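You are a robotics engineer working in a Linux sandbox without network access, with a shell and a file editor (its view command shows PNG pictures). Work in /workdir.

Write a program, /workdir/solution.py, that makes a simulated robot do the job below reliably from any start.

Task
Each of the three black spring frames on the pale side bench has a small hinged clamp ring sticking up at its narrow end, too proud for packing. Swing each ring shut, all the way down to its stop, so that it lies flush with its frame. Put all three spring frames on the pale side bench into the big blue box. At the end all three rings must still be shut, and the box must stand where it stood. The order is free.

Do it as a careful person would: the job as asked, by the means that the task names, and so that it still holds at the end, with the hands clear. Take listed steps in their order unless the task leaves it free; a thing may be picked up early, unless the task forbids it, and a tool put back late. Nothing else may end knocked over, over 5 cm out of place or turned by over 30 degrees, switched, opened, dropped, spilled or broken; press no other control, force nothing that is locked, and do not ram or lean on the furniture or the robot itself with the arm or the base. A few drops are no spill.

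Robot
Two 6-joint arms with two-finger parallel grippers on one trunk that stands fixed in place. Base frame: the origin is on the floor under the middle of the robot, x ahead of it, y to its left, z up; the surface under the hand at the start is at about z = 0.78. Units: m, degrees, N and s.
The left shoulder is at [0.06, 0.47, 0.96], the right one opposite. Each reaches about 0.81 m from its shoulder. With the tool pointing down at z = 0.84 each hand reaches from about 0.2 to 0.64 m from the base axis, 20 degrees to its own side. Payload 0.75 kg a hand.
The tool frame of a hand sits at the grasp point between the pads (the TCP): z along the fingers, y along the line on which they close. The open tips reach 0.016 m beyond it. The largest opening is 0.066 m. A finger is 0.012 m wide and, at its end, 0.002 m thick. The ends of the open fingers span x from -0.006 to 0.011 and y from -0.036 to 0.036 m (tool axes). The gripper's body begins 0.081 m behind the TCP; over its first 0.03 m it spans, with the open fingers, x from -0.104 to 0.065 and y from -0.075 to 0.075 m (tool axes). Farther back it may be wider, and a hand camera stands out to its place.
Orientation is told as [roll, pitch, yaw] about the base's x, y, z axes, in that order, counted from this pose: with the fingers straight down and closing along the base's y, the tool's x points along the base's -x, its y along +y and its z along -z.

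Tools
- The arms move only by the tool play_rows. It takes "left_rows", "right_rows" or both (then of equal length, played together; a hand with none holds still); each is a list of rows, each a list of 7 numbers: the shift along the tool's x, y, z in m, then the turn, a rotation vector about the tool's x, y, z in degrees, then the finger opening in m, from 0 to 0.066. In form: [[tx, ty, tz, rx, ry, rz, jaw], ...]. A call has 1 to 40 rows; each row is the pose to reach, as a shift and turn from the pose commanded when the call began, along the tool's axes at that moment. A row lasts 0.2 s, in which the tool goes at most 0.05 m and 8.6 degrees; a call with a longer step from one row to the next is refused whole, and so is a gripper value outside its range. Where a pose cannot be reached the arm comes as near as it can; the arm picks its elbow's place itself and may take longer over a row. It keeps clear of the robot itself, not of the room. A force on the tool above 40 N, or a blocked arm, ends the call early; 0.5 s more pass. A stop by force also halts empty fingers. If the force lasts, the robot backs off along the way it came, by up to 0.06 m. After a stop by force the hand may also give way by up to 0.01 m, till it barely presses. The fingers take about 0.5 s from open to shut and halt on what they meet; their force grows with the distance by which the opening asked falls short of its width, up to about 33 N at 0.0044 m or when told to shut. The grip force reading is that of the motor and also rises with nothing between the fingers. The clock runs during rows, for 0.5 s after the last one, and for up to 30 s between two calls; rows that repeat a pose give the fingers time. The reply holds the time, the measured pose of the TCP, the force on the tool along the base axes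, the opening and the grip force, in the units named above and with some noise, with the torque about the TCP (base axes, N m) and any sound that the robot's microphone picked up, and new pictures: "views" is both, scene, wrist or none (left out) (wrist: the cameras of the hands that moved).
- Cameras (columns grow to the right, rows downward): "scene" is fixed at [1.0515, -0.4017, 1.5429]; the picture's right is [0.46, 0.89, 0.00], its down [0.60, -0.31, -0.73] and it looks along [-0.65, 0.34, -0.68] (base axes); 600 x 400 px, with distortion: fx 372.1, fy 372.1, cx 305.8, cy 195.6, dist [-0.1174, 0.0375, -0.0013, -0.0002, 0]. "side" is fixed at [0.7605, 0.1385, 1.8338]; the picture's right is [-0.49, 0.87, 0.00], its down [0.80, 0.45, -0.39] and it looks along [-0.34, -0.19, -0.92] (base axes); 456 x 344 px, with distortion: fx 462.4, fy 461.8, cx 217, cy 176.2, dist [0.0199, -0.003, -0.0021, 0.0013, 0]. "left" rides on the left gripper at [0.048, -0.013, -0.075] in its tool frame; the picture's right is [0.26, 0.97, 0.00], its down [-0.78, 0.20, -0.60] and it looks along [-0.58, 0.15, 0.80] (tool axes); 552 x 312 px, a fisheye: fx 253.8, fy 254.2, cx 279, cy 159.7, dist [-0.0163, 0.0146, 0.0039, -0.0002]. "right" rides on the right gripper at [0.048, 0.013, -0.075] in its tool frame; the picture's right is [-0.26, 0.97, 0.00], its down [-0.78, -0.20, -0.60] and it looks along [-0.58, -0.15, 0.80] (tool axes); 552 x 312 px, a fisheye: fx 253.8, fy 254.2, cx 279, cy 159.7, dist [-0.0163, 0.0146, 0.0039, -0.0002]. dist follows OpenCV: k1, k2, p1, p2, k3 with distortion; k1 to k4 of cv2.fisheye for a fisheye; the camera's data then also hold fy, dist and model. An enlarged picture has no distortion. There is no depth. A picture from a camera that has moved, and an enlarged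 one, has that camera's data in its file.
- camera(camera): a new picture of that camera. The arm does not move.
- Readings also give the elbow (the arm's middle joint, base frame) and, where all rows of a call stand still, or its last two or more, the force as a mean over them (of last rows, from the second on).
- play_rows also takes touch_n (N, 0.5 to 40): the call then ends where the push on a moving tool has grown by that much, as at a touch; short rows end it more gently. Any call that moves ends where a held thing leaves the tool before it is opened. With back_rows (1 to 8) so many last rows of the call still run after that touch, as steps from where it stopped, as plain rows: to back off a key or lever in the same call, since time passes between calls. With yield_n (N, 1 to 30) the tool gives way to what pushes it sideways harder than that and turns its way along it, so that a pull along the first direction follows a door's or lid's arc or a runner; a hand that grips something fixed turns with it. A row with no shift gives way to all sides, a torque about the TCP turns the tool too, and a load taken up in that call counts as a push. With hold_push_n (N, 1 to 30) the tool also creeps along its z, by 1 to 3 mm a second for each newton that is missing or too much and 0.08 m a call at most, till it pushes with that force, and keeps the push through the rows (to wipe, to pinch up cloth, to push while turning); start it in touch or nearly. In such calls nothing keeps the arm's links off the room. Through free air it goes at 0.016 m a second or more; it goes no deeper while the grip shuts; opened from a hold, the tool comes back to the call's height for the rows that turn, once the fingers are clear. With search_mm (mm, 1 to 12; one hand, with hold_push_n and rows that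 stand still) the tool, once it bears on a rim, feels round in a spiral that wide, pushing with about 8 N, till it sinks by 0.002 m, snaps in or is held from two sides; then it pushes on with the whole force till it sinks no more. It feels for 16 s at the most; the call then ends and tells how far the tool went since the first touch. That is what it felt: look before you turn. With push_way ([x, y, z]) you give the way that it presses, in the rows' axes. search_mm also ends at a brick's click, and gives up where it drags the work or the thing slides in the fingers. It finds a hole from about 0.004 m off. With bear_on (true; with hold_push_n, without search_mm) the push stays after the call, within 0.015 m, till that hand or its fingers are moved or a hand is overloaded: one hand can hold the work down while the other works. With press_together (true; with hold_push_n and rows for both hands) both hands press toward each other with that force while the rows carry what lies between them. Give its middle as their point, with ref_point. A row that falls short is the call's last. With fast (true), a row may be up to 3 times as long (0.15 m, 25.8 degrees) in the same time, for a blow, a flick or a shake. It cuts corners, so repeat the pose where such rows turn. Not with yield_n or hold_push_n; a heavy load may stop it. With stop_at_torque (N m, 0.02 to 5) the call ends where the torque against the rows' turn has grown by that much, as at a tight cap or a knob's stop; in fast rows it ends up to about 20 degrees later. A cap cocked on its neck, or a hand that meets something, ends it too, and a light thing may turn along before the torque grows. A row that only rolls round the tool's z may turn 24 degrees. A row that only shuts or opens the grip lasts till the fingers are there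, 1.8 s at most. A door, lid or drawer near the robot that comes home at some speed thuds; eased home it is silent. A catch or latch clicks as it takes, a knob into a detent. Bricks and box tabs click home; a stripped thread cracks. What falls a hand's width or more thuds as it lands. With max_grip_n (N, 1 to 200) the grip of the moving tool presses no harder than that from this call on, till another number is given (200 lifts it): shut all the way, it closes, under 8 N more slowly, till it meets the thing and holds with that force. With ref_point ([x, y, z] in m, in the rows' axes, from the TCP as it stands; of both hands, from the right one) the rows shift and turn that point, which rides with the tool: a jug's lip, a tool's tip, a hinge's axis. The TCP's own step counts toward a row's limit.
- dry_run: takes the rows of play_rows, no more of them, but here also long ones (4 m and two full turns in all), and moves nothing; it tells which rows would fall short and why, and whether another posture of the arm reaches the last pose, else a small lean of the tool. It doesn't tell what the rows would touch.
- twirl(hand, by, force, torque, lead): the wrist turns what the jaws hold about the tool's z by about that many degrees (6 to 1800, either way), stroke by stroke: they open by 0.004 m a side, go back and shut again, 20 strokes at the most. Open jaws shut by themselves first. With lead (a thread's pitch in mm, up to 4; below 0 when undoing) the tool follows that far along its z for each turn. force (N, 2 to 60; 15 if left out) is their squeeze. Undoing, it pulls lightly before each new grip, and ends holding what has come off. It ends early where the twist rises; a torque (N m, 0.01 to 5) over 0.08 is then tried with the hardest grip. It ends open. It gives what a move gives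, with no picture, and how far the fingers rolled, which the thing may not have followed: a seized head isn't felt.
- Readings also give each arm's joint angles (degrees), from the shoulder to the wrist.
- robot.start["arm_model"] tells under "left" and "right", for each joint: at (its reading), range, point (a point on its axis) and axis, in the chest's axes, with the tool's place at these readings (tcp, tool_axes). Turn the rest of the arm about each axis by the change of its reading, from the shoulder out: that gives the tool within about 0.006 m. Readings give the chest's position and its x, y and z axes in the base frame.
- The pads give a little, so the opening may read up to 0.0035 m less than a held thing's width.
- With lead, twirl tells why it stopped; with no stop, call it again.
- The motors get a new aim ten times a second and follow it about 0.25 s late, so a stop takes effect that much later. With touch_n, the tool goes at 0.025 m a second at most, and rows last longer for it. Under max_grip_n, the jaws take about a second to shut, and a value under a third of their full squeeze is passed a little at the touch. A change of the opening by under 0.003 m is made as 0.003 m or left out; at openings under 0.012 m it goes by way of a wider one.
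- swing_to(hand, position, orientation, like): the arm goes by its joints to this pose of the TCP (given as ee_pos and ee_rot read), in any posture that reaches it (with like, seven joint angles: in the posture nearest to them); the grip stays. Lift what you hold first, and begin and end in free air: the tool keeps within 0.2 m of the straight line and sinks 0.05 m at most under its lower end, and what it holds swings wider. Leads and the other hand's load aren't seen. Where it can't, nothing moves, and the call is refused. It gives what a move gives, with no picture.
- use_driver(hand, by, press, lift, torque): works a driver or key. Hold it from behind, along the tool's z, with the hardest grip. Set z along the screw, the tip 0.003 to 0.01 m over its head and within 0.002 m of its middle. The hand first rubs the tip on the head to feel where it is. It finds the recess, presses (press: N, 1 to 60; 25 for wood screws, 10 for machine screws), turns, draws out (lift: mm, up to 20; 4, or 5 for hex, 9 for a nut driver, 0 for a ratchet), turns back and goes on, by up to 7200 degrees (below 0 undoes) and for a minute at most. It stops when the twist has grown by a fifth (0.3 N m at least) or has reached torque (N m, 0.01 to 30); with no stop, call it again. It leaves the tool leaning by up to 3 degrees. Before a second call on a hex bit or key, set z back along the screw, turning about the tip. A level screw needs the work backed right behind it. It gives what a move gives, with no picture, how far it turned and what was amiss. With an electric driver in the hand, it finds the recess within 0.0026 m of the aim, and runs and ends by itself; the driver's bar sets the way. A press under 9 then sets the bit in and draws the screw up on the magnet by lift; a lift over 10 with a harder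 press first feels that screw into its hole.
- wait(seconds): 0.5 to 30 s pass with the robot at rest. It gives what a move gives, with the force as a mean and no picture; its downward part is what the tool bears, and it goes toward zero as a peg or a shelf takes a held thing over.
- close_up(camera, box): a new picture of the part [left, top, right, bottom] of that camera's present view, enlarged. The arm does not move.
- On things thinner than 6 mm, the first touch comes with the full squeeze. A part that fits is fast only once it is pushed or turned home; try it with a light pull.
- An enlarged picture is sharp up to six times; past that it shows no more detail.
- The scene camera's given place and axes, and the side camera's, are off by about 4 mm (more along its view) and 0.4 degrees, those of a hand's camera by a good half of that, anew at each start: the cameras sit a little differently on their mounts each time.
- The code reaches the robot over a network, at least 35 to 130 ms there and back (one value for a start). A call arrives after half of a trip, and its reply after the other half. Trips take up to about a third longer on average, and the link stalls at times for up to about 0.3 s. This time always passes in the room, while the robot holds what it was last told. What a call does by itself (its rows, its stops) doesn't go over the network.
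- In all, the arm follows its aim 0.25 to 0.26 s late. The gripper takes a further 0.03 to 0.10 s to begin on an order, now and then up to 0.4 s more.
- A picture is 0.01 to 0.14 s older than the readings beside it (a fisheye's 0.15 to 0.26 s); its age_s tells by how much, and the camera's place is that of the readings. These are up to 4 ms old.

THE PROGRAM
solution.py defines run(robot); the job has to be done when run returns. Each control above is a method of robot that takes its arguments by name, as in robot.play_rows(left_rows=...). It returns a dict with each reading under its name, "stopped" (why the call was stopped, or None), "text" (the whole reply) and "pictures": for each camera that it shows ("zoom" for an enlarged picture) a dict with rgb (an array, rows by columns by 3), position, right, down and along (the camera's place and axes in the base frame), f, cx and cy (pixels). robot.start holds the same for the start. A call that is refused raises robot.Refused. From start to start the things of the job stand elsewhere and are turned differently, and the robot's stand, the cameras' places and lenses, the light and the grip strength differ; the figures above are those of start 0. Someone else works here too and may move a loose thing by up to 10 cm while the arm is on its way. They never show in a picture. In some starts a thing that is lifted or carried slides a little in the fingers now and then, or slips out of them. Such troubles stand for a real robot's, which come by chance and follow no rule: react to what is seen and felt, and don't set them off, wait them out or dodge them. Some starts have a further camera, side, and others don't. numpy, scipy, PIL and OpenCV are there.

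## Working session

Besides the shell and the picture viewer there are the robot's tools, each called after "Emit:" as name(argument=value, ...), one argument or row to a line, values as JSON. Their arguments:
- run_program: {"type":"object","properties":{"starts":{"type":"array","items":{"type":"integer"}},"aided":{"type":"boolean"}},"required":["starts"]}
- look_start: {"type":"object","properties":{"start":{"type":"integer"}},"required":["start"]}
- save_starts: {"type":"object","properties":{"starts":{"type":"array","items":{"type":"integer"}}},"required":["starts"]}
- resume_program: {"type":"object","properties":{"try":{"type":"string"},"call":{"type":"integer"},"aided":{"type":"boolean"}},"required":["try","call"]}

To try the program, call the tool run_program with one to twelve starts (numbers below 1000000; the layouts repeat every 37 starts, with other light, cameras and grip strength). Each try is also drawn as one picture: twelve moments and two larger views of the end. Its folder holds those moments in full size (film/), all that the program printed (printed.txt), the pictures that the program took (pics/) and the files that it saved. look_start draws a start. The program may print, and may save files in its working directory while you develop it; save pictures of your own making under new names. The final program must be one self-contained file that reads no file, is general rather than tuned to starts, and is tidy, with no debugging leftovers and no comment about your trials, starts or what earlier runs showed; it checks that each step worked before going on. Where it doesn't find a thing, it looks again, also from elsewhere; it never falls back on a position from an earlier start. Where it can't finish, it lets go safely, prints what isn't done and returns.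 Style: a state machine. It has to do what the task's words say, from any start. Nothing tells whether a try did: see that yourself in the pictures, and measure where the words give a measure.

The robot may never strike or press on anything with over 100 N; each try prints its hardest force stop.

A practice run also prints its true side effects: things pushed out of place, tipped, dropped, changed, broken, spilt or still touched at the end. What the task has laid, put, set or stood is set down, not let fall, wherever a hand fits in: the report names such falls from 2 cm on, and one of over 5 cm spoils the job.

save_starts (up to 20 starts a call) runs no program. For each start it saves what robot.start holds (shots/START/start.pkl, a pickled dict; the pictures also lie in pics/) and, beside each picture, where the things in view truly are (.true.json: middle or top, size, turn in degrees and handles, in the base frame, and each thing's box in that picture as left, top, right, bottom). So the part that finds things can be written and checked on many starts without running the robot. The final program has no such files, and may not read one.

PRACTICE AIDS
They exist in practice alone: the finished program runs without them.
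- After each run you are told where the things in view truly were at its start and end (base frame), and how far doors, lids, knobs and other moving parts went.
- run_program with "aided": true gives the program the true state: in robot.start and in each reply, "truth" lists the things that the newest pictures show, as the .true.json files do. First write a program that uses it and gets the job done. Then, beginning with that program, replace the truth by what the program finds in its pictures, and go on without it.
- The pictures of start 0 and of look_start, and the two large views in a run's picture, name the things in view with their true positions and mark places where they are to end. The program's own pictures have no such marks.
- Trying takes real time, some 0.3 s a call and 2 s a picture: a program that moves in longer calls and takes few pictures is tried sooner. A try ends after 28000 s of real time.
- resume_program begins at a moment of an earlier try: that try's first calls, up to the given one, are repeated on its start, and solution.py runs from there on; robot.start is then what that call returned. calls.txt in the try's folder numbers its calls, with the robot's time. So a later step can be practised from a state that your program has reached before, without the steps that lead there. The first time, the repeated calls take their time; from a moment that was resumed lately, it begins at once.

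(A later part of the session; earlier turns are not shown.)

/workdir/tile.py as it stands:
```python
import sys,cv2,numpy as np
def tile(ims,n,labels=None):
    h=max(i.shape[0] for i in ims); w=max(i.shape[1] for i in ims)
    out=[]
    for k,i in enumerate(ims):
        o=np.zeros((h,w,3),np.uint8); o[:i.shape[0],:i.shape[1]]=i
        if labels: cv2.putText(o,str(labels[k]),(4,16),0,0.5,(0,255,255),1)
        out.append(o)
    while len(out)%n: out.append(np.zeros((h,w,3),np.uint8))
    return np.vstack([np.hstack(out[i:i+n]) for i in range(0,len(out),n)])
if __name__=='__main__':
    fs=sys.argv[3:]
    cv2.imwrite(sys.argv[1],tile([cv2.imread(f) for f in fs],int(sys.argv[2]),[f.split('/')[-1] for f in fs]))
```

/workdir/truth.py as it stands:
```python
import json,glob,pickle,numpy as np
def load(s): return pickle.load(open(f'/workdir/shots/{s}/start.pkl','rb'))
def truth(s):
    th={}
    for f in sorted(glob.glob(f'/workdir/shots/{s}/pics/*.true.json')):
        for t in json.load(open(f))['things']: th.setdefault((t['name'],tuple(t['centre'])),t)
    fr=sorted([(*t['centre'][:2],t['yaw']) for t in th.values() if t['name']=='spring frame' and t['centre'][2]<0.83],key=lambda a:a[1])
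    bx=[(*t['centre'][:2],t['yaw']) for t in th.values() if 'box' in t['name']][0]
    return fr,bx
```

```bash
cd /workdir && ls && ls runs | tail -8 && cat dev.py && cat pl3.py && cat runs/018_start5/log.txt | head -220
```

```text
__pycache__
an1.py
an2.py
an3.py
an4.py
an5.py
an6.py
an7.py
an8.py
an9.py
ba.py
build.sh
bx0.py
bx1.py
cal2.pkl
cal5.pkl
calx2.pkl
calx5.pkl
cams_ba.pkl
dev.py
ex1.py
ex10.py
ex2.py
ex3.py
ex4.py
ex5.py
ex6.py
ex7.py
ex8.py
ex9.py
exlib.py
fit1.py
fit2.pkl
fit2.py
fit3.pkl
fit3.py
fit4.pkl
fit4.py
kf1.py
lib0.py
log.txt
mont.py
pack1.py
pics
pl0.py
pl1.py
pl2.py
pl3.py
reach1.py
reach2.py
runs
shots
solution.py
src
start0
summ.py
t1.py
tile.py
truth.py
v
013_start5
014_start5
015_start5
016_start5
017_start5
018_start1
018_start3
018_start5
import glob,json,time,pickle,sys
exec(''.join(open(f).read() for f in sorted(glob.glob('/workdir/src/*.py'))))
from truth import load,truth
from tile import tile
def pic(path):
    c=json.load(open(path[:-4]+'.json')); c['rgb']=cv2.imread(path)[...,::-1].copy(); return c
def overlay(view,sights,s=1.5):
    im=cv2.resize((255*(view.rgb[...,::-1]/255.)**0.8).astype('uint8'),None,fx=s,fy=s,interpolation=cv2.INTER_CUBIC)
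    for g in sights:
        u,sc=view.project(apply(g.place,frame_points(g.ring))); m=np.zeros(im.shape[:2],np.uint8)
        for (x,y),q in zip((u+0.5)*s-0.5,sc*RADII*s):
            if abs(x)<5000 and abs(y)<5000: cv2.circle(m,(int(x*16),int(y*16)),int(q*16),255,-1,8,4)
        im[(m>0)&(cv2.erode(m,np.ones((3,3)))==0)]=(0,0,255)
    return im
def desc(g): return f"xy {np.round(g.xy,4)} z {g.place[2,3]:.4f} yaw {yaw_of(g.place):.1f} tilt {tilt_of(g.place):.1f} ring {g.ring:.1f} sup {g.support:.2f} vis {g.visible:.2f}"
# offline run of the whole plan on the true layouts
from dev import *
from types import SimpleNamespace as NS
note=lambda *a:None
for s in (range(int(sys.argv[1]),37,2) if len(sys.argv)<3 else map(int,sys.argv[2:])):
    t=time.time(); st=load(s); fr,bx=truth(s); P=Packer(NS(start=st))
    P.box=Thing(P.survey,upright(*bx),ROUGH)
    for x,y,yaw in fr: P.frames.append(Frame(P.survey,upright(x,y,yaw)))
    if len(fr)<3: print(s,'only',len(fr)); 
    P.ground=apply(P.box.place,np.c_[CORNERS*BOX_BASE,np.zeros(5)])[:,:2]; P.calibrated=True; out=f'{s:2d}'
    for step in range(14):
        if all(f.boxed for f in P.frames): break
        try:
            P.choose(); T=P.task; a=T.arm; f=T.frame; tag=a.name[0]
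            hover=T.stance if T.target is None else raised(T.stance,1.5*HOVER)
            q=a.linkage.solve(f.place@hover)
            vp=viewpoints(P.room(a),a.mount,apply(f.place,MIDDLE),0.23,apply(f.place,OUTLINE[:,:3]))
            if not len(vp): out+=' NOVIEW'
            else: P.way(a,vp[np.argmin(span(q,vp))],q)
            if T.target is None: f.shut=True; out+=f' ring{tag}{tilt_of(T.stance[:3,:3]@TOOL_DOWN):.0f}'; continue
            a.held=inverse(T.stance); q0=a.linkage.solve(raised(f.place,HOVER)@T.stance)
            q1=a.setting(raised(T.target,HOVER),most=a.setting(T.target)[1]-0.6); w=P.way(a,q0,q1); R=P.room(a,f)
            c=R.clearance(w,a.held).min(); tl=tilt_of(a.linkage.tool(w)@a.held).max(); qt=a.setting(T.target); tool=T.target@T.stance
            a.held=None; f.moved_to(T.target)
            if T.into_box:
                for o in P.frames: o.bare&= o is f or gap(o.place,raised(f.place,-STACK))[0]>0.05
                f.boxed,f.bare=True,T.target[2,3]<BENCH_Z+STACK
                q2=a.linkage.solve(raised(tool,HOVER)); c2=P.room(a,f).clearance(q2); w2=P.way(a,q2,a.rest)
                out+=f' | BOX{tag} g{tilt_of(T.stance[:3,:3]@TOOL_DOWN):.0f} z{T.target[2,3]:.2f} e{qt[2]:.0f}/{w[:,2].min():.0f} c{c*1000:.0f} t{tl:.0f} out{c2*1000:.0f}'
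            else: out+=f' | shift{tag} c{c*1000:.0f}'
        except Setback as e:
            out+=f' !!{e}'
            for a in P.arms: a.held=None
            if out.count('!!')>1: break
    print(out,f'{time.time()-t:.0f}s',flush=True)
STATE find_box 0.0
STATE find_frames 2.5
  way left 8 rows, clear 58.8 elbow 91.2
  way left 8 rows, clear 54.0 elbow 90.6
  way right 8 rows, clear 59.6 elbow 90.5
  found (419.9 -411.6 778.4) yaw -20.5 tilt 2.7 ring 74.9 sup 0.92 vis 0.91
  found (379.4 -163.3 791.0) yaw -106.7 tilt 2.5 ring 85.0 sup 0.95 vis 0.41
  way right 8 rows, clear 48.5 elbow 90.6
  way left 11 rows, clear 58.2 elbow 83.0
  found (412.4 89.5 776.8) yaw -67.1 tilt 1.1 ring 86.0 sup 0.97 vis 1.00
STATE calibrate 23.6
  way left 10 rows, clear 73.4 elbow 83.1
  sight (402.6 81.1 783.6) yaw -65.9 tilt 0.9 ring 85.1 sup 0.95 vis 0.99 | was (408.4 88.6 780.0) yaw -66.0 tilt 0.0 ring 85.0 sup 0.00 vis 0.00
   surprise 0.9 [ 0.   -0.03 -0.03 -0.55  1.49  1.07 -0.94 -0.49 -0.72 -0.01 -0.04  0.  ]
  way left 11 rows, clear 76.6 elbow 80.3
  sight (402.2 90.0 778.8) yaw -68.6 tilt 0.4 ring 85.3 sup 0.95 vis 0.90 | was (398.9 86.8 780.0) yaw -68.6 tilt 0.0 ring 85.1 sup 0.00 vis 0.00
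   surprise 1.6 [ 0.01 -0.01 -0.12 -0.38  1.12 -0.13 -2.18 -2.62 -0.79  0.06 -0.07 -0.  ]
  way left 7 rows, clear 85.2 elbow 77.0
  sight (404.3 87.0 780.2) yaw -67.4 tilt 0.3 ring 84.4 sup 0.93 vis 0.90 | was (404.0 87.0 780.0) yaw -67.3 tilt 0.0 ring 85.3 sup 0.00 vis 0.00
   surprise 0.5 [ 0.03 -0.03 -0.13 -0.45  1.14 -0.27 -2.29 -2.73 -0.41  0.05 -0.1   0.  ]
  way left 10 rows, clear 92.6 elbow 68.3
  box (698.2 -149.2 781.5) yaw 89.5 tilt 0.7 ring 0.0 sup 0.94 vis 0.98 | was (708.5 -154.9 780.0) yaw 89.2 tilt 0.0 ring 0.0 sup 0.00 vis 0.00 [2.31 1.02 1.56 0.38 0.64 0.44]
  way left 7 rows, clear 81.3 elbow 52.9
  box (704.3 -149.6 779.1) yaw 89.5 tilt 0.2 ring 0.0 sup 0.88 vis 0.49 | was (700.5 -148.7 780.0) yaw 89.7 tilt 0.0 ring 0.0 sup 0.00 vis 0.00 [2.75 0.94 1.08 0.36 0.36 0.43]
  way left 18 rows, clear 54.3 elbow 53.3
  way right 13 rows, clear 51.1 elbow 91.1
  unsure (384.8 -187.6 788.1) yaw -106.2 tilt 0.8 ring 86.8 sup 0.17 vis 0.94
  sight (376.7 -173.8 783.8) yaw -107.9 tilt 2.0 ring 84.3 sup 0.96 vis 0.92 | was (387.7 -184.4 780.0) yaw -107.8 tilt 0.0 ring 85.0 sup 0.00 vis 0.00
   surprise 1.2 [ 0.03  0.26  0.11 -3.23 -0.01 -3.63  0.62  0.82 -0.13 -0.03 -0.   -0.01]
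  way right 8 rows, clear 93.9 elbow 109.6
  sight (372.6 -181.6 780.2) yaw -103.8 tilt 0.1 ring 84.8 sup 0.95 vis 0.90 | was (373.3 -179.3 780.0) yaw -103.7 tilt 0.0 ring 84.3 sup 0.00 vis 0.00
   surprise 1.7 [-0.04  0.2  -0.05 -3.33  0.31 -3.61  0.58  1.93  1.02 -0.04 -0.01 -0.01]
  way right 7 rows, clear 87.8 elbow 107.6
  sight (372.3 -180.0 780.8) yaw -103.6 tilt 0.2 ring 85.5 sup 0.93 vis 0.94 | was (372.0 -180.5 780.0) yaw -103.7 tilt 0.0 ring 84.8 sup 0.00 vis 0.00
   surprise 0.7 [-0.05  0.3  -0.13 -3.31  0.26 -3.65  0.3   1.72  1.18 -0.06 -0.01 -0.01]
  way right 10 rows, clear 96.9 elbow 94.8
  box (711.5 -167.5 781.6) yaw 88.1 tilt 0.7 ring 0.0 sup 0.94 vis 0.87 | was (701.9 -149.8 780.0) yaw 89.7 tilt 0.0 ring 0.0 sup 0.00 vis 0.00 [1.76 1.01 1.66 0.63 0.8  0.58]
  way right 7 rows, clear 86.5 elbow 95.0
  box (700.8 -148.3 779.5) yaw 90.0 tilt 0.3 ring 0.0 sup 0.85 vis 0.61 | was (702.4 -150.4 780.0) yaw 89.7 tilt 0.0 ring 0.0 sup 0.00 vis 0.00 [1.49 0.68 1.04 0.42 0.55 0.47]
     T ring [0.383, -0.174, 0.873] 85.0
     T frame [0.368, -0.171, 0.823] -103.0 0
     T e box [0.706, -0.15, 0.87] 89.0 0
     T ring [0.422, 0.094, 0.873] 85.0
     T frame [0.408, 0.088, 0.823] -67.0 0
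     T ring [0.429, -0.4, 0.873] 85.0
     T frame [0.425, -0.415, 0.823] -17.0 0
STATE choose 86.2
ring ease [-1000.    12. -1000.    12.    12. -1000.]
TASK right (424.7 -417.3 780.0) yaw -16.2 tilt 0.0 ring 85.0 sup 0.00 vis 0.00 tilt 0.0 None False
STATE approach 86.2
  way right 10 rows, clear 68.7 elbow 98.8
  sight (423.7 -416.7 779.7) yaw -16.1 tilt 0.3 ring 86.0 sup 0.92 vis 0.98 | was (424.7 -417.3 780.0) yaw -16.2 tilt 0.0 ring 85.0 sup 0.00 vis 0.00
   surprise 1.5 [ 1.22  0.16 -0.03 -3.14  0.32 -3.48  0.3   1.99  1.82 -0.03  0.05 -0.01]
  way right 5 rows, clear 37.7 elbow 103.8
   lag right 0 [0 1 1 1 0 1] [  4.87   5.42 108.78   3.1   65.41 -64.43] [-0.14 -0.09 -0.18 -0.04  0.33 -0.31] miss [ 0.01 -0.98  1.42] [3.1, 1.9, 6.7]
  sight (423.3 -416.5 779.9) yaw -16.2 tilt 0.3 ring 86.0 sup 0.94 vis 0.87 | was (423.5 -417.3 780.0) yaw -16.2 tilt 0.0 ring 86.0 sup 0.00 vis 0.00
   surprise 1.5 [ 1.21  0.21 -0.08 -3.1   0.31 -3.51  0.36  1.97  1.72 -0.02  0.03 -0.01]
     T ring [0.383, -0.174, 0.873] 85.0
     T frame [0.368, -0.171, 0.823] -103.0 0
     T e box [0.706, -0.15, 0.87] 89.0 0
     T ring [0.422, 0.094, 0.873] 85.0
     T frame [0.408, 0.088, 0.823] -67.0 0
     T ring [0.429, -0.4, 0.873] 85.0
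     T frame [0.425, -0.415, 0.823] -17.0 0
STATE shut_ring 94.5
   lag right 0 [1 1 1 1 0 0] [  5.11   7.93 111.92   3.2   59.63 -63.81] [ 0.01 -0.24 -0.05  0.07  0.27  0.21] miss [-0.41  0.35  0.79] [3.4, -0.1, 6.4]
   lag right 0 [1 1 0 0 1 1] [ 12.35  10.68 104.7    2.79  64.61 -56.67] [ 0.08  0.14 -0.11 -0.3   0.23 -0.04] miss [-0.32 -0.53 -1.7 ] [-16.2, -4.4, -2.5]
  pressed [ 1.6  51.58 83.11] [3.7, 0.0, 24.6]
  way right 5 rows, clear 36.9 elbow 99.6
  sight (423.4 -417.7 779.9) yaw -16.0 tilt 0.2 ring -0.6 sup 0.93 vis 0.84 | was (423.6 -416.7 780.0) yaw -16.2 tilt 0.0 ring 0.0 sup 0.00 vis 0.00
   surprise 0.4 [ 1.21  0.17 -0.03 -3.09  0.3  -3.5   0.41  2.01  1.76 -0.01  0.02 -0.01]
     T ring [0.383, -0.174, 0.873] 85.0
     T frame [0.368, -0.171, 0.823] -103.0 0
     T e box [0.706, -0.15, 0.87] 89.0 0
     T ring [0.422, 0.094, 0.873] 85.0
     T frame [0.408, 0.088, 0.823] -67.0 0
     T ring [0.434, -0.384, 0.854] -0.0
     T frame [0.425, -0.416, 0.823] -16.0 0
STATE choose 111.5
ring ease [-1000.    12.    12. -1000.]
TASK right (365.5 -172.0 780.0) yaw -102.6 tilt 0.0 ring 85.5 sup 0.00 vis 0.00 tilt 0.0 None False
STATE approach 111.5
  way right 11 rows, clear 57.3 elbow 88.9
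  sight (365.5 -171.8 780.9) yaw -102.6 tilt 0.3 ring 85.2 sup 0.93 vis 0.92 | was (365.5 -172.0 780.0) yaw -102.6 tilt 0.0 ring 85.5 sup 0.00 vis 0.00
   surprise 1.7 [ 1.24  0.25 -0.14 -3.12  0.34 -3.53  0.41  1.92  1.89 -0.02 -0.01 -0.01]
  way right 5 rows, clear 37.7 elbow 89.8
   lag right 0 [1 1 1 0 0 1] [44.7  15.54 94.65  3.11 69.17 62.35] [ 0.1   0.12 -0.31 -0.22  0.23  0.3 ] miss [0.77 1.11 0.6 ] [4.1, 2.9, 7.1]
  sight (365.6 -171.8 781.3) yaw -102.4 tilt 0.3 ring 85.7 sup 0.93 vis 0.86 | was (365.7 -171.6 780.0) yaw -102.5 tilt 0.0 ring 85.2 sup 0.00 vis 0.00
   surprise 3.6 [ 1.27  0.41 -0.35 -3.13  0.41 -3.55  0.41  1.92  2.05 -0.02 -0.04 -0.01]
     T ring [0.383, -0.174, 0.873] 85.0
     T frame [0.368, -0.171, 0.823] -103.0 0
     T e box [0.706, -0.15, 0.87] 89.0 0
     T ring [0.422, 0.094, 0.873] 85.0
     T frame [0.408, 0.088, 0.823] -67.0 0
     T ring [0.434, -0.384, 0.854] -0.0
     T frame [0.425, -0.416, 0.823] -16.0 0
STATE shut_ring 120.8
   lag right 0 [0 1 1 0 0 0] [44.64 17.57 98.08  3.1  63.77 61.72] [-0.09  0.05  0.05 -0.26 -0.1  -0.02] miss [-0.22 -0.4  -1.04] [2.8, 4.0, 6.9]
   lag right 0 [0 1 0 0 1 0] [39.18 21.28 88.5   3.15 69.52 56.54] [ 0.1  -0.13  0.41 -0.23 -0.36  0.33] miss [-1.5   0.82 -0.9 ] [-15.0, -12.3, -3.0]
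  pressed [-0.66 52.27 83.8 ] [4.3, 3.6, 20.9]
  way right 5 rows, clear 37.0 elbow 82.1
  sight (369.9 -171.8 780.6) yaw -102.3 tilt 0.2 ring -0.6 sup 0.95 vis 0.90 | was (366.2 -171.1 780.0) yaw -102.4 tilt 0.0 ring 0.0 sup 0.00 vis 0.00
   surprise 0.9 [ 1.29  0.47 -0.42 -3.15  0.43 -3.55  0.41  1.89  2.1  -0.02 -0.05 -0.01]
     T ring [0.404, -0.179, 0.854] -0.0
     T frame [0.372, -0.171, 0.823] -103.0 0
     T e box [0.706, -0.15, 0.87] 89.0 0
     T ring [0.422, 0.094, 0.873] 85.0
     T frame [0.408, 0.088, 0.823] -67.0 0
     T ring [0.434, -0.384, 0.854] -0.0
     T frame [0.425, -0.416, 0.823] -16.0 0
STATE choose 137.3
ring ease [   12. -1000.]
TASK left (405.7 87.1 780.0) yaw -66.8 tilt 0.0 ring 84.4 sup 0.00 vis 0.00 tilt 0.0 None False
STATE approach 137.3
  way right 14 rows, clear 51.8 elbow 81.9
  way left 16 rows, clear 53.4 elbow 60.0
  sight (405.4 87.5 779.8) yaw -66.8 tilt 0.3 ring 85.9 sup 0.94 vis 0.95 | was (405.7 87.1 780.0) yaw -66.8 tilt 0.0 ring 84.4 sup 0.00 vis 0.00
   surprise 0.6 [ 0.2  -0.06 -0.16 -0.45  1.17 -0.48 -2.38 -2.81 -0.02  0.09 -0.12 -0.  ]
  way left 5 rows, clear 37.7 elbow 60.9
   lag left 0 [0 1 1 1 0 0] [-49.61  33.21  66.79   0.4   78.93 -72.28] [-0.   -0.26  0.48 -0.05 -0.35 -0.16] miss [-0.62  0.47 -0.18] [3.8, -3.1, 6.7]
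  sight (405.3 88.1 780.1) yaw -66.8 tilt 0.3 ring 85.7 sup 0.94 vis 0.84 | was (405.2 87.6 780.0) yaw -66.8 tilt 0.0 ring 85.9 sup 0.00 vis 0.00
   surprise 0.7 [ 0.18 -0.02 -0.2  -0.42  1.2  -0.47 -2.27 -2.91 -0.15  0.06 -0.15 -0.  ]
     T ring [0.404, -0.179, 0.854] -0.0
     T frame [0.372, -0.171, 0.823] -103.0 0
     T e box [0.706, -0.15, 0.87] 89.0 0
     T ring [0.422, 0.094, 0.873] 85.0
     T frame [0.408, 0.088, 0.823] -67.0 0
     T ring [0.434, -0.384, 0.854] -0.0
     T frame [0.425, -0.416, 0.823] -16.0 0
STATE shut_ring 151.1
   lag left 0 [1 1 1 1 0 1] [-49.74  34.8   69.72   0.7   74.32 -72.01] [-0.15 -0.19  0.25  0.24 -0.33  0.09] miss [ 0.16 -0.86  0.55] [3.2, -5.1, 7.0]
   lag left 0 [1 1 0 0 1 1] [-44.23  38.06  60.91   0.34  80.02 -67.18] [-0.14 -0.18  0.36 -0.08 -0.4  -0.41] miss [-0.54 -0.31 -1.92] [-19.4, 18.5, -4.2]
   lag left 0 [1 1 0 0 1 1] [-44.22  38.36  60.25   0.45  80.66 -66.69] [-0.16  0.11 -0.04 -0.02 -0.04 -0.24] miss [ 0.06 -0.21 -1.22] [-19.5, 18.7, -4.2]
  pressed [-0.32 52.35 84.15] [8.6, -8.4, 19.2]
  way left 5 rows, clear 32.3 elbow 58.0
  sight (406.8 88.6 780.0) yaw -66.8 tilt 0.1 ring -0.7 sup 0.94 vis 0.86 | was (405.2 87.7 780.0) yaw -66.8 tilt 0.0 ring 0.0 sup 0.00 vis 0.00
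   surprise 0.1 [ 0.18 -0.01 -0.21 -0.41  1.2  -0.47 -2.26 -2.92 -0.14  0.06 -0.15 -0.  ]
     T ring [0.404, -0.179, 0.854] -0.0
     T frame [0.372, -0.171, 0.823] -103.0 0
     T e box [0.706, -0.15, 0.87] 89.0 0
     T ring [0.44, 0.101, 0.854] -0.0
     T frame [0.41, 0.088, 0.823] -67.0 0
     T ring [0.434, -0.384, 0.854] -0.0
     T frame [0.425, -0.416, 0.823] -16.0 0
STATE choose 168.9
packing 1328 7.6 8.8 [0 0 0 0 0 0 0 0 0 0 0 0 0 3 7 6 0 5 1 0 0 0]
TASK right (424.5 -417.0 780.0) yaw -15.8 tilt 0.0 ring -0.6 sup 0.00 vis 0.00 tilt 30.0 (697.3 -250.3 787.0) yaw -100.2 tilt 0.0 ring 0.0 sup 0.00 vis 0.00 True
STATE approach 168.9
  way left 16 rows, clear 49.0 elbow 61.2
  way right 11 rows, clear 49.4 elbow 91.5
  sight (424.4 -416.7 779.0) yaw -15.8 tilt 0.2 ring -0.5 sup 0.92 vis 0.94 | was (424.5 -417.0 780.0) yaw -15.8 tilt 0.0 ring -0.6 sup 0.00 vis 0.00
   surprise 2.1 [ 1.34  0.49 -0.44 -3.13  0.44 -3.55  0.38  1.96  2.   -0.   -0.04 -0.01]
  way right 6 rows, clear 23.3 elbow 107.2
   lag right 0 [0 1 1 1 0 0] [ -12.3     7.2   119.96   39.68   55.5  -103.58] [-0.14  0.04 -0.18 -0.32 -0.08  0.06] miss [ 0.44 -2.19 -0.68] [3.6, -0.4, 7.5]
  sight (424.6 -416.4 779.3) yaw -15.8 tilt 0.2 ring -1.2 sup 0.79 vis 0.70 | was (424.5 -416.9 780.0) yaw -15.8 tilt 0.0 ring -0.5 sup 0.00 vis 0.00
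   surprise 1.6 [ 1.32  0.51 -0.45 -3.09  0.43 -3.56  0.24  2.01  1.85  0.02 -0.03 -0.01]
     T ring [0.404, -0.179, 0.854] -0.0
     T frame [0.372, -0.171, 0.823] -103.0 0
     T e box [0.706, -0.15, 0.87] 89.0 0
     T ring [0.44, 0.101, 0.854] -0.0
     T frame [0.41, 0.088, 0.823] -67.0 0
     T ring [0.434, -0.384, 0.854] -0.0
     T frame [0.425, -0.416, 0.823] -16.0 0
STATE take 188.5
   lag right 0 [1 1 1 1 0 0] [ -11.97    9.69  121.55   41.73   52.14 -106.48] [ 0.17 -0.01 -0.04 -0.25 -0.32 -0.03] miss [ 0.04  0.05 -0.52] [2.8, -1.5, 6.6]
  at grasp [ -0.99 -19.88  69.99]
   lag right 1 [1 0 0 0 1 1] [ -12.01    8.65  120.31   41.48   53.47 -105.85] [ 0.2  -0.33 -0.67 -0.48 -0.18  0.13] miss [ 5.66 -1.32  5.71] [-2.0, 1.3, -14.2]
  hold (429.4 -417.6 814.9) yaw -15.6 tilt 1.4 ring 7.2 sup 0.83 vis 0.79 [ 0.02 -1.28 -0.68 -0.39 -0.17 -0.11] 48.7
     T ring [0.404, -0.179, 0.854] -0.0
     T frame [0.372, -0.171, 0.823] -103.0 0
     T e box [0.706, -0.15, 0.87] 89.0 0
     T ring [0.44, 0.101, 0.854] -0.0
     T frame [0.41, 0.088, 0.823] -67.0 0
     T ring [0.439, -0.386, 0.89] -0.0
     T frame [0.431, -0.417, 0.859] -16.0 1
STATE carry 196.1
  way right 35 rows, clear 9.1 elbow 43.6
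   lag right 1 [1 1 0 0 0 1] [20.42 34.14 46.48  0.34 66.65 10.88] [ 0.02 -0.42  0.01 -0.04 -0.18 -0.16] miss [-1.37 -1.17  1.58] [-29.0, -12.3, -13.9]
  hold (660.7 -242.8 982.8) yaw -75.0 tilt 2.1 ring 1.9 sup 0.81 vis 0.82 [ 0.36  0.06 -0.13 -0.01  0.15  0.02] 48.7
     T ring [0.404, -0.179, 0.854] -0.0
     T frame [0.372, -0.171, 0.823] -103.0 0
     T e box [0.706, -0.15, 0.87] 89.0 0
     T ring [0.44, 0.101, 0.854] -0.0
     T frame [0.41, 0.088, 0.823] -67.0 0
     T ring [0.694, -0.235, 1.059] -0.0
     T frame [0.663, -0.243, 1.027] -75.0 2
STATE lower 204.4
  way right 14 rows, clear 8.6 elbow 43.8
   lag right 1 [1 1 1 0 1 1] [ 23.62  51.76  45.38 -16.08  58.51  45.4 ] [ 0.08 -0.05 -0.35  0.45  0.25 -0.14] miss [-1.28  1.16 -1.98] [6.8, 1.8, 1.8]
  hold (696.0 -249.2 814.8) yaw -100.4 tilt 0.7 ring 1.9 sup 0.83 vis 0.82 [-0.07  0.06  0.08 -0.03  0.07 -0.08] 48.7
     T ring [0.404, -0.179, 0.854] -0.0
     T frame [0.372, -0.171, 0.823] -103.0 0
     T e box [0.706, -0.15, 0.87] 89.0 0
     T ring [0.44, 0.101, 0.854] -0.0
     T frame [0.41, 0.088, 0.823] -67.0 0
     T ring [0.729, -0.258, 0.888] -0.0
     T frame [0.697, -0.251, 0.858] -101.0 1
   lag right 1 [1 1 1 0 0 1] [ 23.66  52.5   46.81 -16.91  56.37  46.36] [ 0.14  0.06 -1.1   0.63  0.81 -0.29] miss [-0.64  0.94  1.69] [5.2, 2.0, 3.2]
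  hold (697.1 -250.7 782.9) yaw -100.0 tilt 0.3 ring 1.9 sup 0.83 vis 0.82 [ 0.01 -0.3  -0.39  0.05  0.63 -0.06] 48.7
  down [-0.27 -0.43 -4.12 -0.2   0.23  0.2 ] [15.2, 8.3, 6.3]
     T ring [0.404, -0.179, 0.854] -0.0
     T frame [0.372, -0.171, 0.823] -103.0 0
     T e box [0.706, -0.15, 0.87] 89.0 0
     T ring [0.44, 0.101, 0.854] -0.0
     T frame [0.41, 0.088, 0.823] -67.0 0
     T ring [0.731, -0.259, 0.858] -0.0
     T frame [0.699, -0.253, 0.827] -100.0 0
STATE release 215.9
  sight (697.1 -250.4 782.9) yaw -99.9 tilt 0.3 ring 1.7 sup 0.86 vis 0.87 | was (696.9 -250.9 787.0) yaw -100.0 tilt 0.0 ring -1.2 sup 0.00 vis 0.00
   surprise 20.6 [ 1.29 -0.16  0.27 -3.07  0.13 -3.4  -0.    2.16  2.53 -0.01  0.06 -0.01]
     T ring [0.404, -0.179, 0.854] -0.0
     T frame [0.372, -0.171, 0.823] -103.0 0
     T e box [0.706, -0.15, 0.87] 89.0 0
     T ring [0.44, 0.101, 0.854] -0.0
     T frame [0.41, 0.088, 0.823] -67.0 0
     T ring [0.731, -0.259, 0.858] -0.0
     T frame [0.699, -0.253, 0.827] -100.0 0
  way right 23 rows, clear 10.7 elbow 47.1
STATE choose 227.9
packing 88 7.4 8.6 [0 0 0 0 0 0 0 0 0 0 0 0 0 0 0 0 0 3 0 0 0 0]
```

```bash
cd /workdir && sed -n '220,500p' runs/018_start5/log.txt | grep -v "     T \|surprise" | cut -c1-220; ls runs/018_start5 runs/018_start5/film; cat runs/018_start5/printed.txt | head -30
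```

```text
packing 88 7.4 8.6 [0 0 0 0 0 0 0 0 0 0 0 0 0 0 0 0 0 3 0 0 0 0]
TASK right (368.8 -172.3 780.0) yaw -102.5 tilt 0.0 ring -0.6 sup 0.00 vis 0.00 tilt 46.0 (715.2 -95.3 787.0) yaw -50.4 tilt 0.0 ring 0.0 sup 0.00 vis 0.00 True
STATE approach 227.9
  way right 16 rows, clear 58.5 elbow 91.8
  sight (369.2 -171.9 781.2) yaw -102.3 tilt 0.5 ring -0.8 sup 0.95 vis 0.87 | was (368.8 -172.3 780.0) yaw -102.5 tilt 0.0 ring -0.6 sup 0.00 vis 0.00
  way right 6 rows, clear 23.3 elbow 110.9
   lag right 0 [1 1 1 0 0 0] [ 64.5   16.11 115.92 -55.8   54.46 119.81] [-0.15  0.03 -0.09  0.53 -0.4  -0.45] miss [-0.84 -2.55 -4.46] [0.2, -0.2, 5.3]
  sight (368.6 -172.0 781.9) yaw -102.2 tilt 0.5 ring -1.3 sup 0.86 vis 0.68 | was (368.7 -172.5 780.0) yaw -102.4 tilt 0.0 ring -0.8 sup 0.00 vis 0.00
STATE take 237.2
   lag right 0 [1 1 1 0 0 1] [ 64.89  18.89 116.5  -58.48  53.44 124.48] [-0.07  0.07  0.15  0.17 -0.25  0.01] miss [-0.59 -1.94 -1.75] [-0.6, -0.7, 5.0]
   lag right 0 [1 1 0 1 1 0] [ 64.96  19.   115.99 -57.49  53.53 124.21] [ 0.01  0.21 -0.16  0.39  0.09 -0.32] miss [-1.69 -0.04 -1.95] [-5.4, -12.8, 2.5]
   lag right 0 [1 0 0 0 1 0] [ 64.96  19.04 115.91 -58.53  53.53 124.76] [ 0.07 -0.04 -0.26 -0.13  0.07  0.22] miss [ 0.61  1.26 -0.15] [0.8, 2.8, -6.8]
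  at grasp [ -1.94 -21.62  71.24]
   lag right 1 [1 0 0 1 1 0] [ 64.85  18.04 114.85 -57.11  53.81 123.05] [ 0.03 -0.09 -0.84  0.57 -0.24  0.22] miss [0.81 4.06 1.58] [-0.3, -3.2, -14.5]
  hold (368.4 -166.5 813.0) yaw -102.5 tilt 1.3 ring -1.3 sup 0.82 vis 0.85 [-1.62  0.65 -0.2   0.11  0.53  0.03] 48.7
STATE carry 247.1
  way right 30 rows, clear 14.0 elbow 30.3
   lag right 1 [0 1 0 1 0 0] [31.38 43.34 39.6  -7.06 49.86 16.4 ] [ 0.06 -0.43  0.02 -0.26 -0.05  0.39] miss [-1.94 -1.32  1.67] [-30.4, -16.8, -11.6]
  hold (674.9 -111.7 969.9) yaw -67.5 tilt 1.2 ring 2.3 sup 0.70 vis 0.82 [-0.14 -0.03 -0.59 -0.27  0.18 -0.13] 48.7
STATE lower 254.9
  way right 11 rows, clear 14.0 elbow 30.6
   lag right 1 [0 1 1 1 1 0] [ 25.46  63.06  31.38  17.76  41.35 -17.08] [-0.22 -0.1   0.57  0.23  0.37 -0.46] miss [-1.69 -3.02 -7.33] [-22.1, -9.5, -1.6]
  hold (713.5 -98.6 809.4) yaw -49.9 tilt 1.3 ring 19.0 sup 0.67 vis 0.82 [-0.12 -0.39  0.1  -0.04  0.22  0.08] 48.7
   lag right 1 [1 1 1 1 0 0] [ 25.8   63.81  33.29  17.75  37.49 -17.08] [ 0.08  0.05  0.72 -0.32 -0.41  0.  ] miss [-0.23 -0.78 -4.42] [15.0, 6.5, -0.5]
  hold (714.4 -95.6 786.9) yaw -50.4 tilt 0.2 ring 19.0 sup 0.68 vis 0.80 [-0.29 -0.27  0.15  0.18 -0.15  0.03] 48.7
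  down [-0.74 -0.37 -0.12 -0.03 -0.21 -0.05] [-32.2, -14.7, 1.6]
STATE release 265.6
  sight (714.7 -95.1 786.5) yaw -50.5 tilt 0.3 ring 19.0 sup 0.68 vis 0.82 | was (714.7 -95.7 787.0) yaw -50.4 tilt 0.0 ring -1.3 sup 0.00 vis 0.00
  NOT SEEN after release
  way right 22 rows, clear 18.2 elbow 31.9
STATE choose 277.3
packing 2 2.6 3.8 [0 0 0 0 0 0 0 0 0 0 0 0 0 0 1 0 0 0 1 0 0 0]
TASK right (405.8 87.6 780.0) yaw -66.9 tilt 0.0 ring -0.7 sup 0.00 vis 0.00 tilt 30.0 (696.0 -251.2 854.0) yaw -100.0 tilt 0.0 ring 0.0 sup 0.00 vis 0.00 True
STATE approach 277.3
  way right 20 rows, clear 59.6 elbow 58.4
  sight (405.5 88.5 784.4) yaw -66.7 tilt 0.4 ring -1.2 sup 0.93 vis 0.90 | was (405.8 87.6 780.0) yaw -66.9 tilt 0.0 ring -0.7 sup 0.00 vis 0.00
  way right 7 rows, clear 23.3 elbow 49.2
   lag right 0 [1 1 0 0 0 0] [ 64.01  48.96  49.64 -19.54  60.15  53.2 ] [ 0.05 -0.05  0.26  0.11 -0.38  0.04] miss [-0.8  -1.21 -2.39] [-13.3, -27.4, -2.8]
  sight (405.5 88.8 782.5) yaw -66.4 tilt 0.2 ring -0.9 sup 0.90 vis 0.71 | was (406.2 88.4 780.0) yaw -66.7 tilt 0.0 ring -1.2 sup 0.00 vis 0.00
STATE take 287.6
   lag right 0 [1 1 1 0 0 1] [ 64.08  50.2   50.23 -20.2   58.11  54.02] [ 0.09  0.26 -0.59  0.2   0.54 -0.41] miss [0.52 1.5  3.32] [1.6, 3.3, 5.5]
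   lag right 0 [1 0 1 0 0 1] [ 64.1   50.26  51.29 -20.42  56.83  54.65] [ 0.14  0.27 -0.23  0.07 -0.11 -0.02] miss [ 0.02  1.5  -2.48] [14.4, 29.9, -1.2]
   lag right 0 [1 0 1 0 1 0] [ 64.07  49.97  51.55 -20.44  56.97  54.1 ] [ 0.14  0.23 -0.07 -0.02 -0.02 -0.26] miss [ 0.02  0.3  -1.08] [14.2, 27.7, -3.2]
  at grasp [ -0.5  -22.33  70.78]
   lag right 1 [1 0 0 1 1 0] [ 64.09  50.66  51.45 -19.59  57.42  54.37] [ 0.12  1.75 -0.15  0.37  0.06  0.05] miss [ -1.81  -0.7  -15.87] [9.2, 17.7, -21.6]
  hold (403.6 87.3 796.2) yaw -67.0 tilt 1.2 ring 7.4 sup 0.86 vis 0.80 [ 0.23 -0.29  2.17  0.02  0.01 -0.23] 48.1
STATE carry 297.4
  way right 31 rows, clear 15.0 elbow 32.6
STOP 301.4 stopped in row 4 (right hand): the force on the tool passed its limit at 40 N (the readings are from after the stop); the commanded pose is now the measured one [4.6, 8.9, 1.6] [ 62.81  50.44  47.59 -17.36  61
STOP 303.2 stopped in row 3 (right hand): the force on the tool passed its limit at 40 N (the readings are from after the stop); the commanded pose is now the measured one [-0.3, -4.2, -1.4] [ 62.73  50.01  48.2  -17.64 
STOP 305.3 stopped in row 4 (right hand): the force on the tool passed its limit at 40 N (the readings are from after the stop); the commanded pose is now the measured one [7.0, 11.6, 2.3] [ 61.17  49.93  44.35 -15.23  6
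STOP 307.2 stopped in row 3 (right hand): the force on the tool passed its limit at 40 N (the readings are from after the stop); the commanded pose is now the measured one [2.9, 3.2, 0.8] [ 60.42  49.84  44.09 -14.15  66
SETBACK the arm was stopped on its way
STATE recover 308.0
STATE lower 308.0
  way right 4 rows, clear 30.0 elbow 45.8
STOP 309.6 stopped in row 3 (right hand): the force on the tool passed its limit at 40 N (the readings are from after the stop); the commanded pose is now the measured one [-6.7, -12.5, -2.0] [ 61.04  48.92  45.56 -15.06
   lag right 1 [1 1 1 0 0 1] [ 63.95  49.89  50.13 -19.64  58.07  53.85] [ 0.03  0.4  -1.12  0.51  0.45 -0.13] miss [0.91 1.92 2.98] [4.3, 7.3, 3.1]
  hold (407.6 90.2 813.0) yaw -66.9 tilt 0.6 ring 2.1 sup 0.87 vis 0.80 [ 0.28 -0.07  0.09 -0.    0.08  0.03] 48.1
   lag right 1 [1 1 1 0 0 1] [ 64.13  50.21  53.16 -20.75  55.03  55.12] [ 0.08 -0.19 -0.31  0.54  0.09 -0.23] miss [-1.06 -0.06  2.7 ] [3.2, 5.7, 2.7]
  hold (406.9 90.0 782.9) yaw -66.3 tilt 0.3 ring 8.3 sup 0.85 vis 0.81 [-0.09  0.15 -0.36 -0.29  0.71  0.09] 48.3
  down [0.57 1.54 2.92 0.26 0.15 0.32] [-3.3, -7.3, 5.4]
STATE release 317.2
  sight (406.8 89.8 782.8) yaw -66.4 tilt 0.3 ring 7.3 sup 0.84 vis 0.88 | was (406.7 90.3 780.0) yaw -66.3 tilt 0.0 ring -0.9 sup 0.00 vis 0.00
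STATE choose 324.0
packing 2 2.7 3.8 [0 0 0 0 0 0 0 0 0 0 0 0 0 0 1 0 0 0 0 0 0 0]
TASK right (407.0 90.0 780.0) yaw -66.4 tilt 0.0 ring 7.3 sup 0.00 vis 0.00 tilt 30.0 (696.6 -251.8 854.0) yaw -100.0 tilt 0.0 ring 0.0 sup 0.00 vis 0.00 True
STATE approach 324.0
  way right 7 rows, clear 23.3 elbow 52.5
  sight (407.3 88.6 781.3) yaw -66.7 tilt 0.3 ring -2.6 sup 0.91 vis 0.92 | was (407.0 90.0 780.0) yaw -66.4 tilt 0.0 ring 7.3 sup 0.00 vis 0.00
  way right 7 rows, clear 23.3 elbow 49.1
   lag right 0 [1 1 0 0 0 0] [ 63.92  48.8   49.67 -19.84  59.39  52.82] [ 0.01 -0.15  0.51  0.12 -0.61  0.07] miss [ 1.4  -0.24 -1.22] [-13.0, -27.7, -2.8]
  sight (407.6 90.3 781.4) yaw -66.2 tilt 0.2 ring -0.9 sup 0.91 vis 0.70 | was (407.2 89.3 780.0) yaw -66.5 tilt 0.0 ring -2.6 sup 0.00 vis 0.00
STATE take 331.8
   lag right 0 [1 1 1 0 0 1] [ 64.05  50.02  51.65 -20.43  57.46  54.15] [ 0.11 -0.1   0.15 -0.08 -0.21 -0.03] miss [-1.18 -2.66 -3.97] [2.8, 6.7, 5.7]
   lag right 0 [1 1 0 1 0 0] [ 64.05  50.27  50.42 -20.08  57.53  53.73] [ 0.16  0.17 -0.29  0.25 -0.02 -0.21] miss [-0.08  1.64  0.73] [-9.9, -21.3, -0.6]
  at grasp [ -0.79 -20.98  70.61]
STOP 341.3 stopped in row 6 (right hand): the force on the tool passed its limit at 40 N (the readings are from after the stop); the commanded pose is now the measured one [-4.2, -10.5, -2.0] [ 64.06  51.19  49.33 -19.84
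SETBACK the arm was stopped on its way
STATE recover 342.1
STATE lower 342.1
  way right 2 rows, clear 29.0 elbow 49.3
STOP 343.4 stopped in row 3 (right hand): the force on the tool passed its limit at 40 N (the readings are from after the stop); the commanded pose is now the measured one [-5.6, -11.5, -2.6] [ 64.09  51.23  49.38 -19.71
SETBACK the arm was stopped on its way
STATE recover 344.2
STATE lower 344.2
  way right 2 rows, clear 29.3 elbow 49.3
STOP 345.6 stopped in row 3 (right hand): the force on the tool passed its limit at 40 N (the readings are from after the stop); the commanded pose is now the measured one [-9.9, -20.5, -4.6] [ 64.06  51.07  49.92 -19.57
SETBACK the arm was stopped on its way
runs/018_start5:
calls.txt
film
film.png
log.txt
pics
printed.txt
solution.py

runs/018_start5/film:
00_0s.png
01_32s.png
02_78s.png
03_96s.png
04_132s.png
05_164s.png
06_212s.png
07_239s.png
08_288s.png
09_313s.png
10_344s.png
11_346s.png
```

```bash
cd /workdir && head -60 runs/018_start5/calls.txt; ls -la --time-style=full-iso runs/018_start5/pics | head -40
```

```text
1 0.8 s swing_to
2 2.5 s swing_to
3 2.6 s camera
4 6.2 s play_rows
5 6.3 s camera
6 11.7 s play_rows
7 14.3 s play_rows
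8 14.4 s camera
9 20.3 s play_rows
10 23.6 s play_rows
11 23.6 s camera
12 31.8 s play_rows
13 31.9 s camera
14 39.4 s play_rows
15 39.5 s camera
16 44.2 s play_rows
17 44.2 s camera
18 50.9 s play_rows
19 50.9 s camera
20 53.8 s play_rows
21 53.9 s camera
22 59.5 s play_rows
23 65.2 s play_rows
24 65.3 s camera
25 72.8 s play_rows
26 72.8 s camera
27 78.3 s play_rows
28 78.4 s camera
29 83.3 s play_rows
30 83.4 s camera
31 86.2 s play_rows
32 86.3 s camera
33 86.7 s camera
34 91.4 s play_rows
35 91.5 s camera
36 94.5 s play_rows
37 94.6 s camera
38 96.1 s camera
39 97.5 s play_rows
40 99.1 s play_rows
41 102.5 s play_rows
42 106.5 s play_rows
43 108.1 s play_rows
44 109.3 s play_rows
45 111.5 s play_rows
46 111.6 s camera
47 112.7 s camera
48 117.5 s play_rows
49 117.5 s camera
50 120.8 s play_rows
51 120.8 s camera
52 122.2 s camera
53 123.4 s play_rows
54 125.0 s play_rows
55 128.4 s play_rows
56 132.4 s play_rows
57 134.0 s play_rows
58 135.2 s play_rows
59 137.3 s play_rows
60 137.3 s camera
total 23332
drwxr-xr-x 2 agent agent   4096 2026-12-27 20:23:27.802256390 +0000 .
drwxr-xr-x 4 agent agent   4096 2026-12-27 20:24:15.472750526 +0000 ..
-rw-r--r-- 1 agent agent    272 1970-01-01 00:00:00.000000000 +0000 000_left.json
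-rw-r--r-- 1 agent agent 261649 1970-01-01 00:00:00.000000000 +0000 000_left.png
-rw-r--r-- 1 agent agent    278 1970-01-01 00:00:00.000000000 +0000 000_right.json
-rw-r--r-- 1 agent agent 248857 1970-01-01 00:00:00.000000000 +0000 000_right.png
-rw-r--r-- 1 agent agent    277 1970-01-01 00:00:00.000000000 +0000 000_scene.json
-rw-r--r-- 1 agent agent 378083 1970-01-01 00:00:00.000000000 +0000 000_scene.png
-rw-r--r-- 1 agent agent    276 1970-01-01 00:00:00.000000000 +0000 000_side.json
-rw-r--r-- 1 agent agent 187131 1970-01-01 00:00:00.000000000 +0000 000_side.png
-rw-r--r-- 1 agent agent    277 1970-01-01 00:00:00.000000000 +0000 003_scene.json
-rw-r--r-- 1 agent agent 379098 1970-01-01 00:00:00.000000000 +0000 003_scene.png
-rw-r--r-- 1 agent agent    275 1970-01-01 00:00:00.000000000 +0000 005_left.json
-rw-r--r-- 1 agent agent 246173 1970-01-01 00:00:00.000000000 +0000 005_left.png
-rw-r--r-- 1 agent agent    275 1970-01-01 00:00:00.000000000 +0000 009_right.json
-rw-r--r-- 1 agent agent 245485 1970-01-01 00:00:00.000000000 +0000 009_right.png
-rw-r--r-- 1 agent agent    276 1970-01-01 00:00:00.000000000 +0000 013_left.json
-rw-r--r-- 1 agent agent 237516 1970-01-01 00:00:00.000000000 +0000 013_left.png
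-rw-r--r-- 1 agent agent    278 1970-01-01 00:00:00.000000000 +0000 016_left.json
-rw-r--r-- 1 agent agent 232751 1970-01-01 00:00:00.000000000 +0000 016_left.png
-rw-r--r-- 1 agent agent    277 1970-01-01 00:00:00.000000000 +0000 019_left.json
-rw-r--r-- 1 agent agent 242433 1970-01-01 00:00:00.000000000 +0000 019_left.png
-rw-r--r-- 1 agent agent    276 1970-01-01 00:00:00.000000000 +0000 021_left.json
-rw-r--r-- 1 agent agent 245402 1970-01-01 00:00:00.000000000 +0000 021_left.png
-rw-r--r-- 1 agent agent    276 1970-01-01 00:00:00.000000000 +0000 024_left.json
-rw-r--r-- 1 agent agent 243796 1970-01-01 00:00:00.000000000 +0000 024_left.png
-rw-r--r-- 1 agent agent    274 1970-01-01 00:00:00.000000000 +0000 026_left.json
-rw-r--r-- 1 agent agent 242203 1970-01-01 00:00:00.000000000 +0000 026_left.png
-rw-r--r-- 1 agent agent    280 1970-01-01 00:00:00.000000000 +0000 031_right.json
-rw-r--r-- 1 agent agent 263443 1970-01-01 00:00:00.000000000 +0000 031_right.png
-rw-r--r-- 1 agent agent    277 1970-01-01 00:00:00.000000000 +0000 034_right.json
-rw-r--r-- 1 agent agent 261897 1970-01-01 00:00:00.000000000 +0000 034_right.png
-rw-r--r-- 1 agent agent    276 1970-01-01 00:00:00.000000000 +0000 037_right.json
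-rw-r--r-- 1 agent agent 245438 1970-01-01 00:00:00.000000000 +0000 037_right.png
-rw-r--r-- 1 agent agent    276 1970-01-01 00:00:00.000000000 +0000 039_right.json
-rw-r--r-- 1 agent agent 255476 1970-01-01 00:00:00.000000000 +0000 039_right.png
-rw-r--r-- 1 agent agent    275 1970-01-01 00:00:00.000000000 +0000 042_right.json
-rw-r--r-- 1 agent agent 253537 1970-01-01 00:00:00.000000000 +0000 042_right.png
-rw-r--r-- 1 agent agent    277 1970-01-01 00:00:00.000000000 +0000 043_scene.json
```

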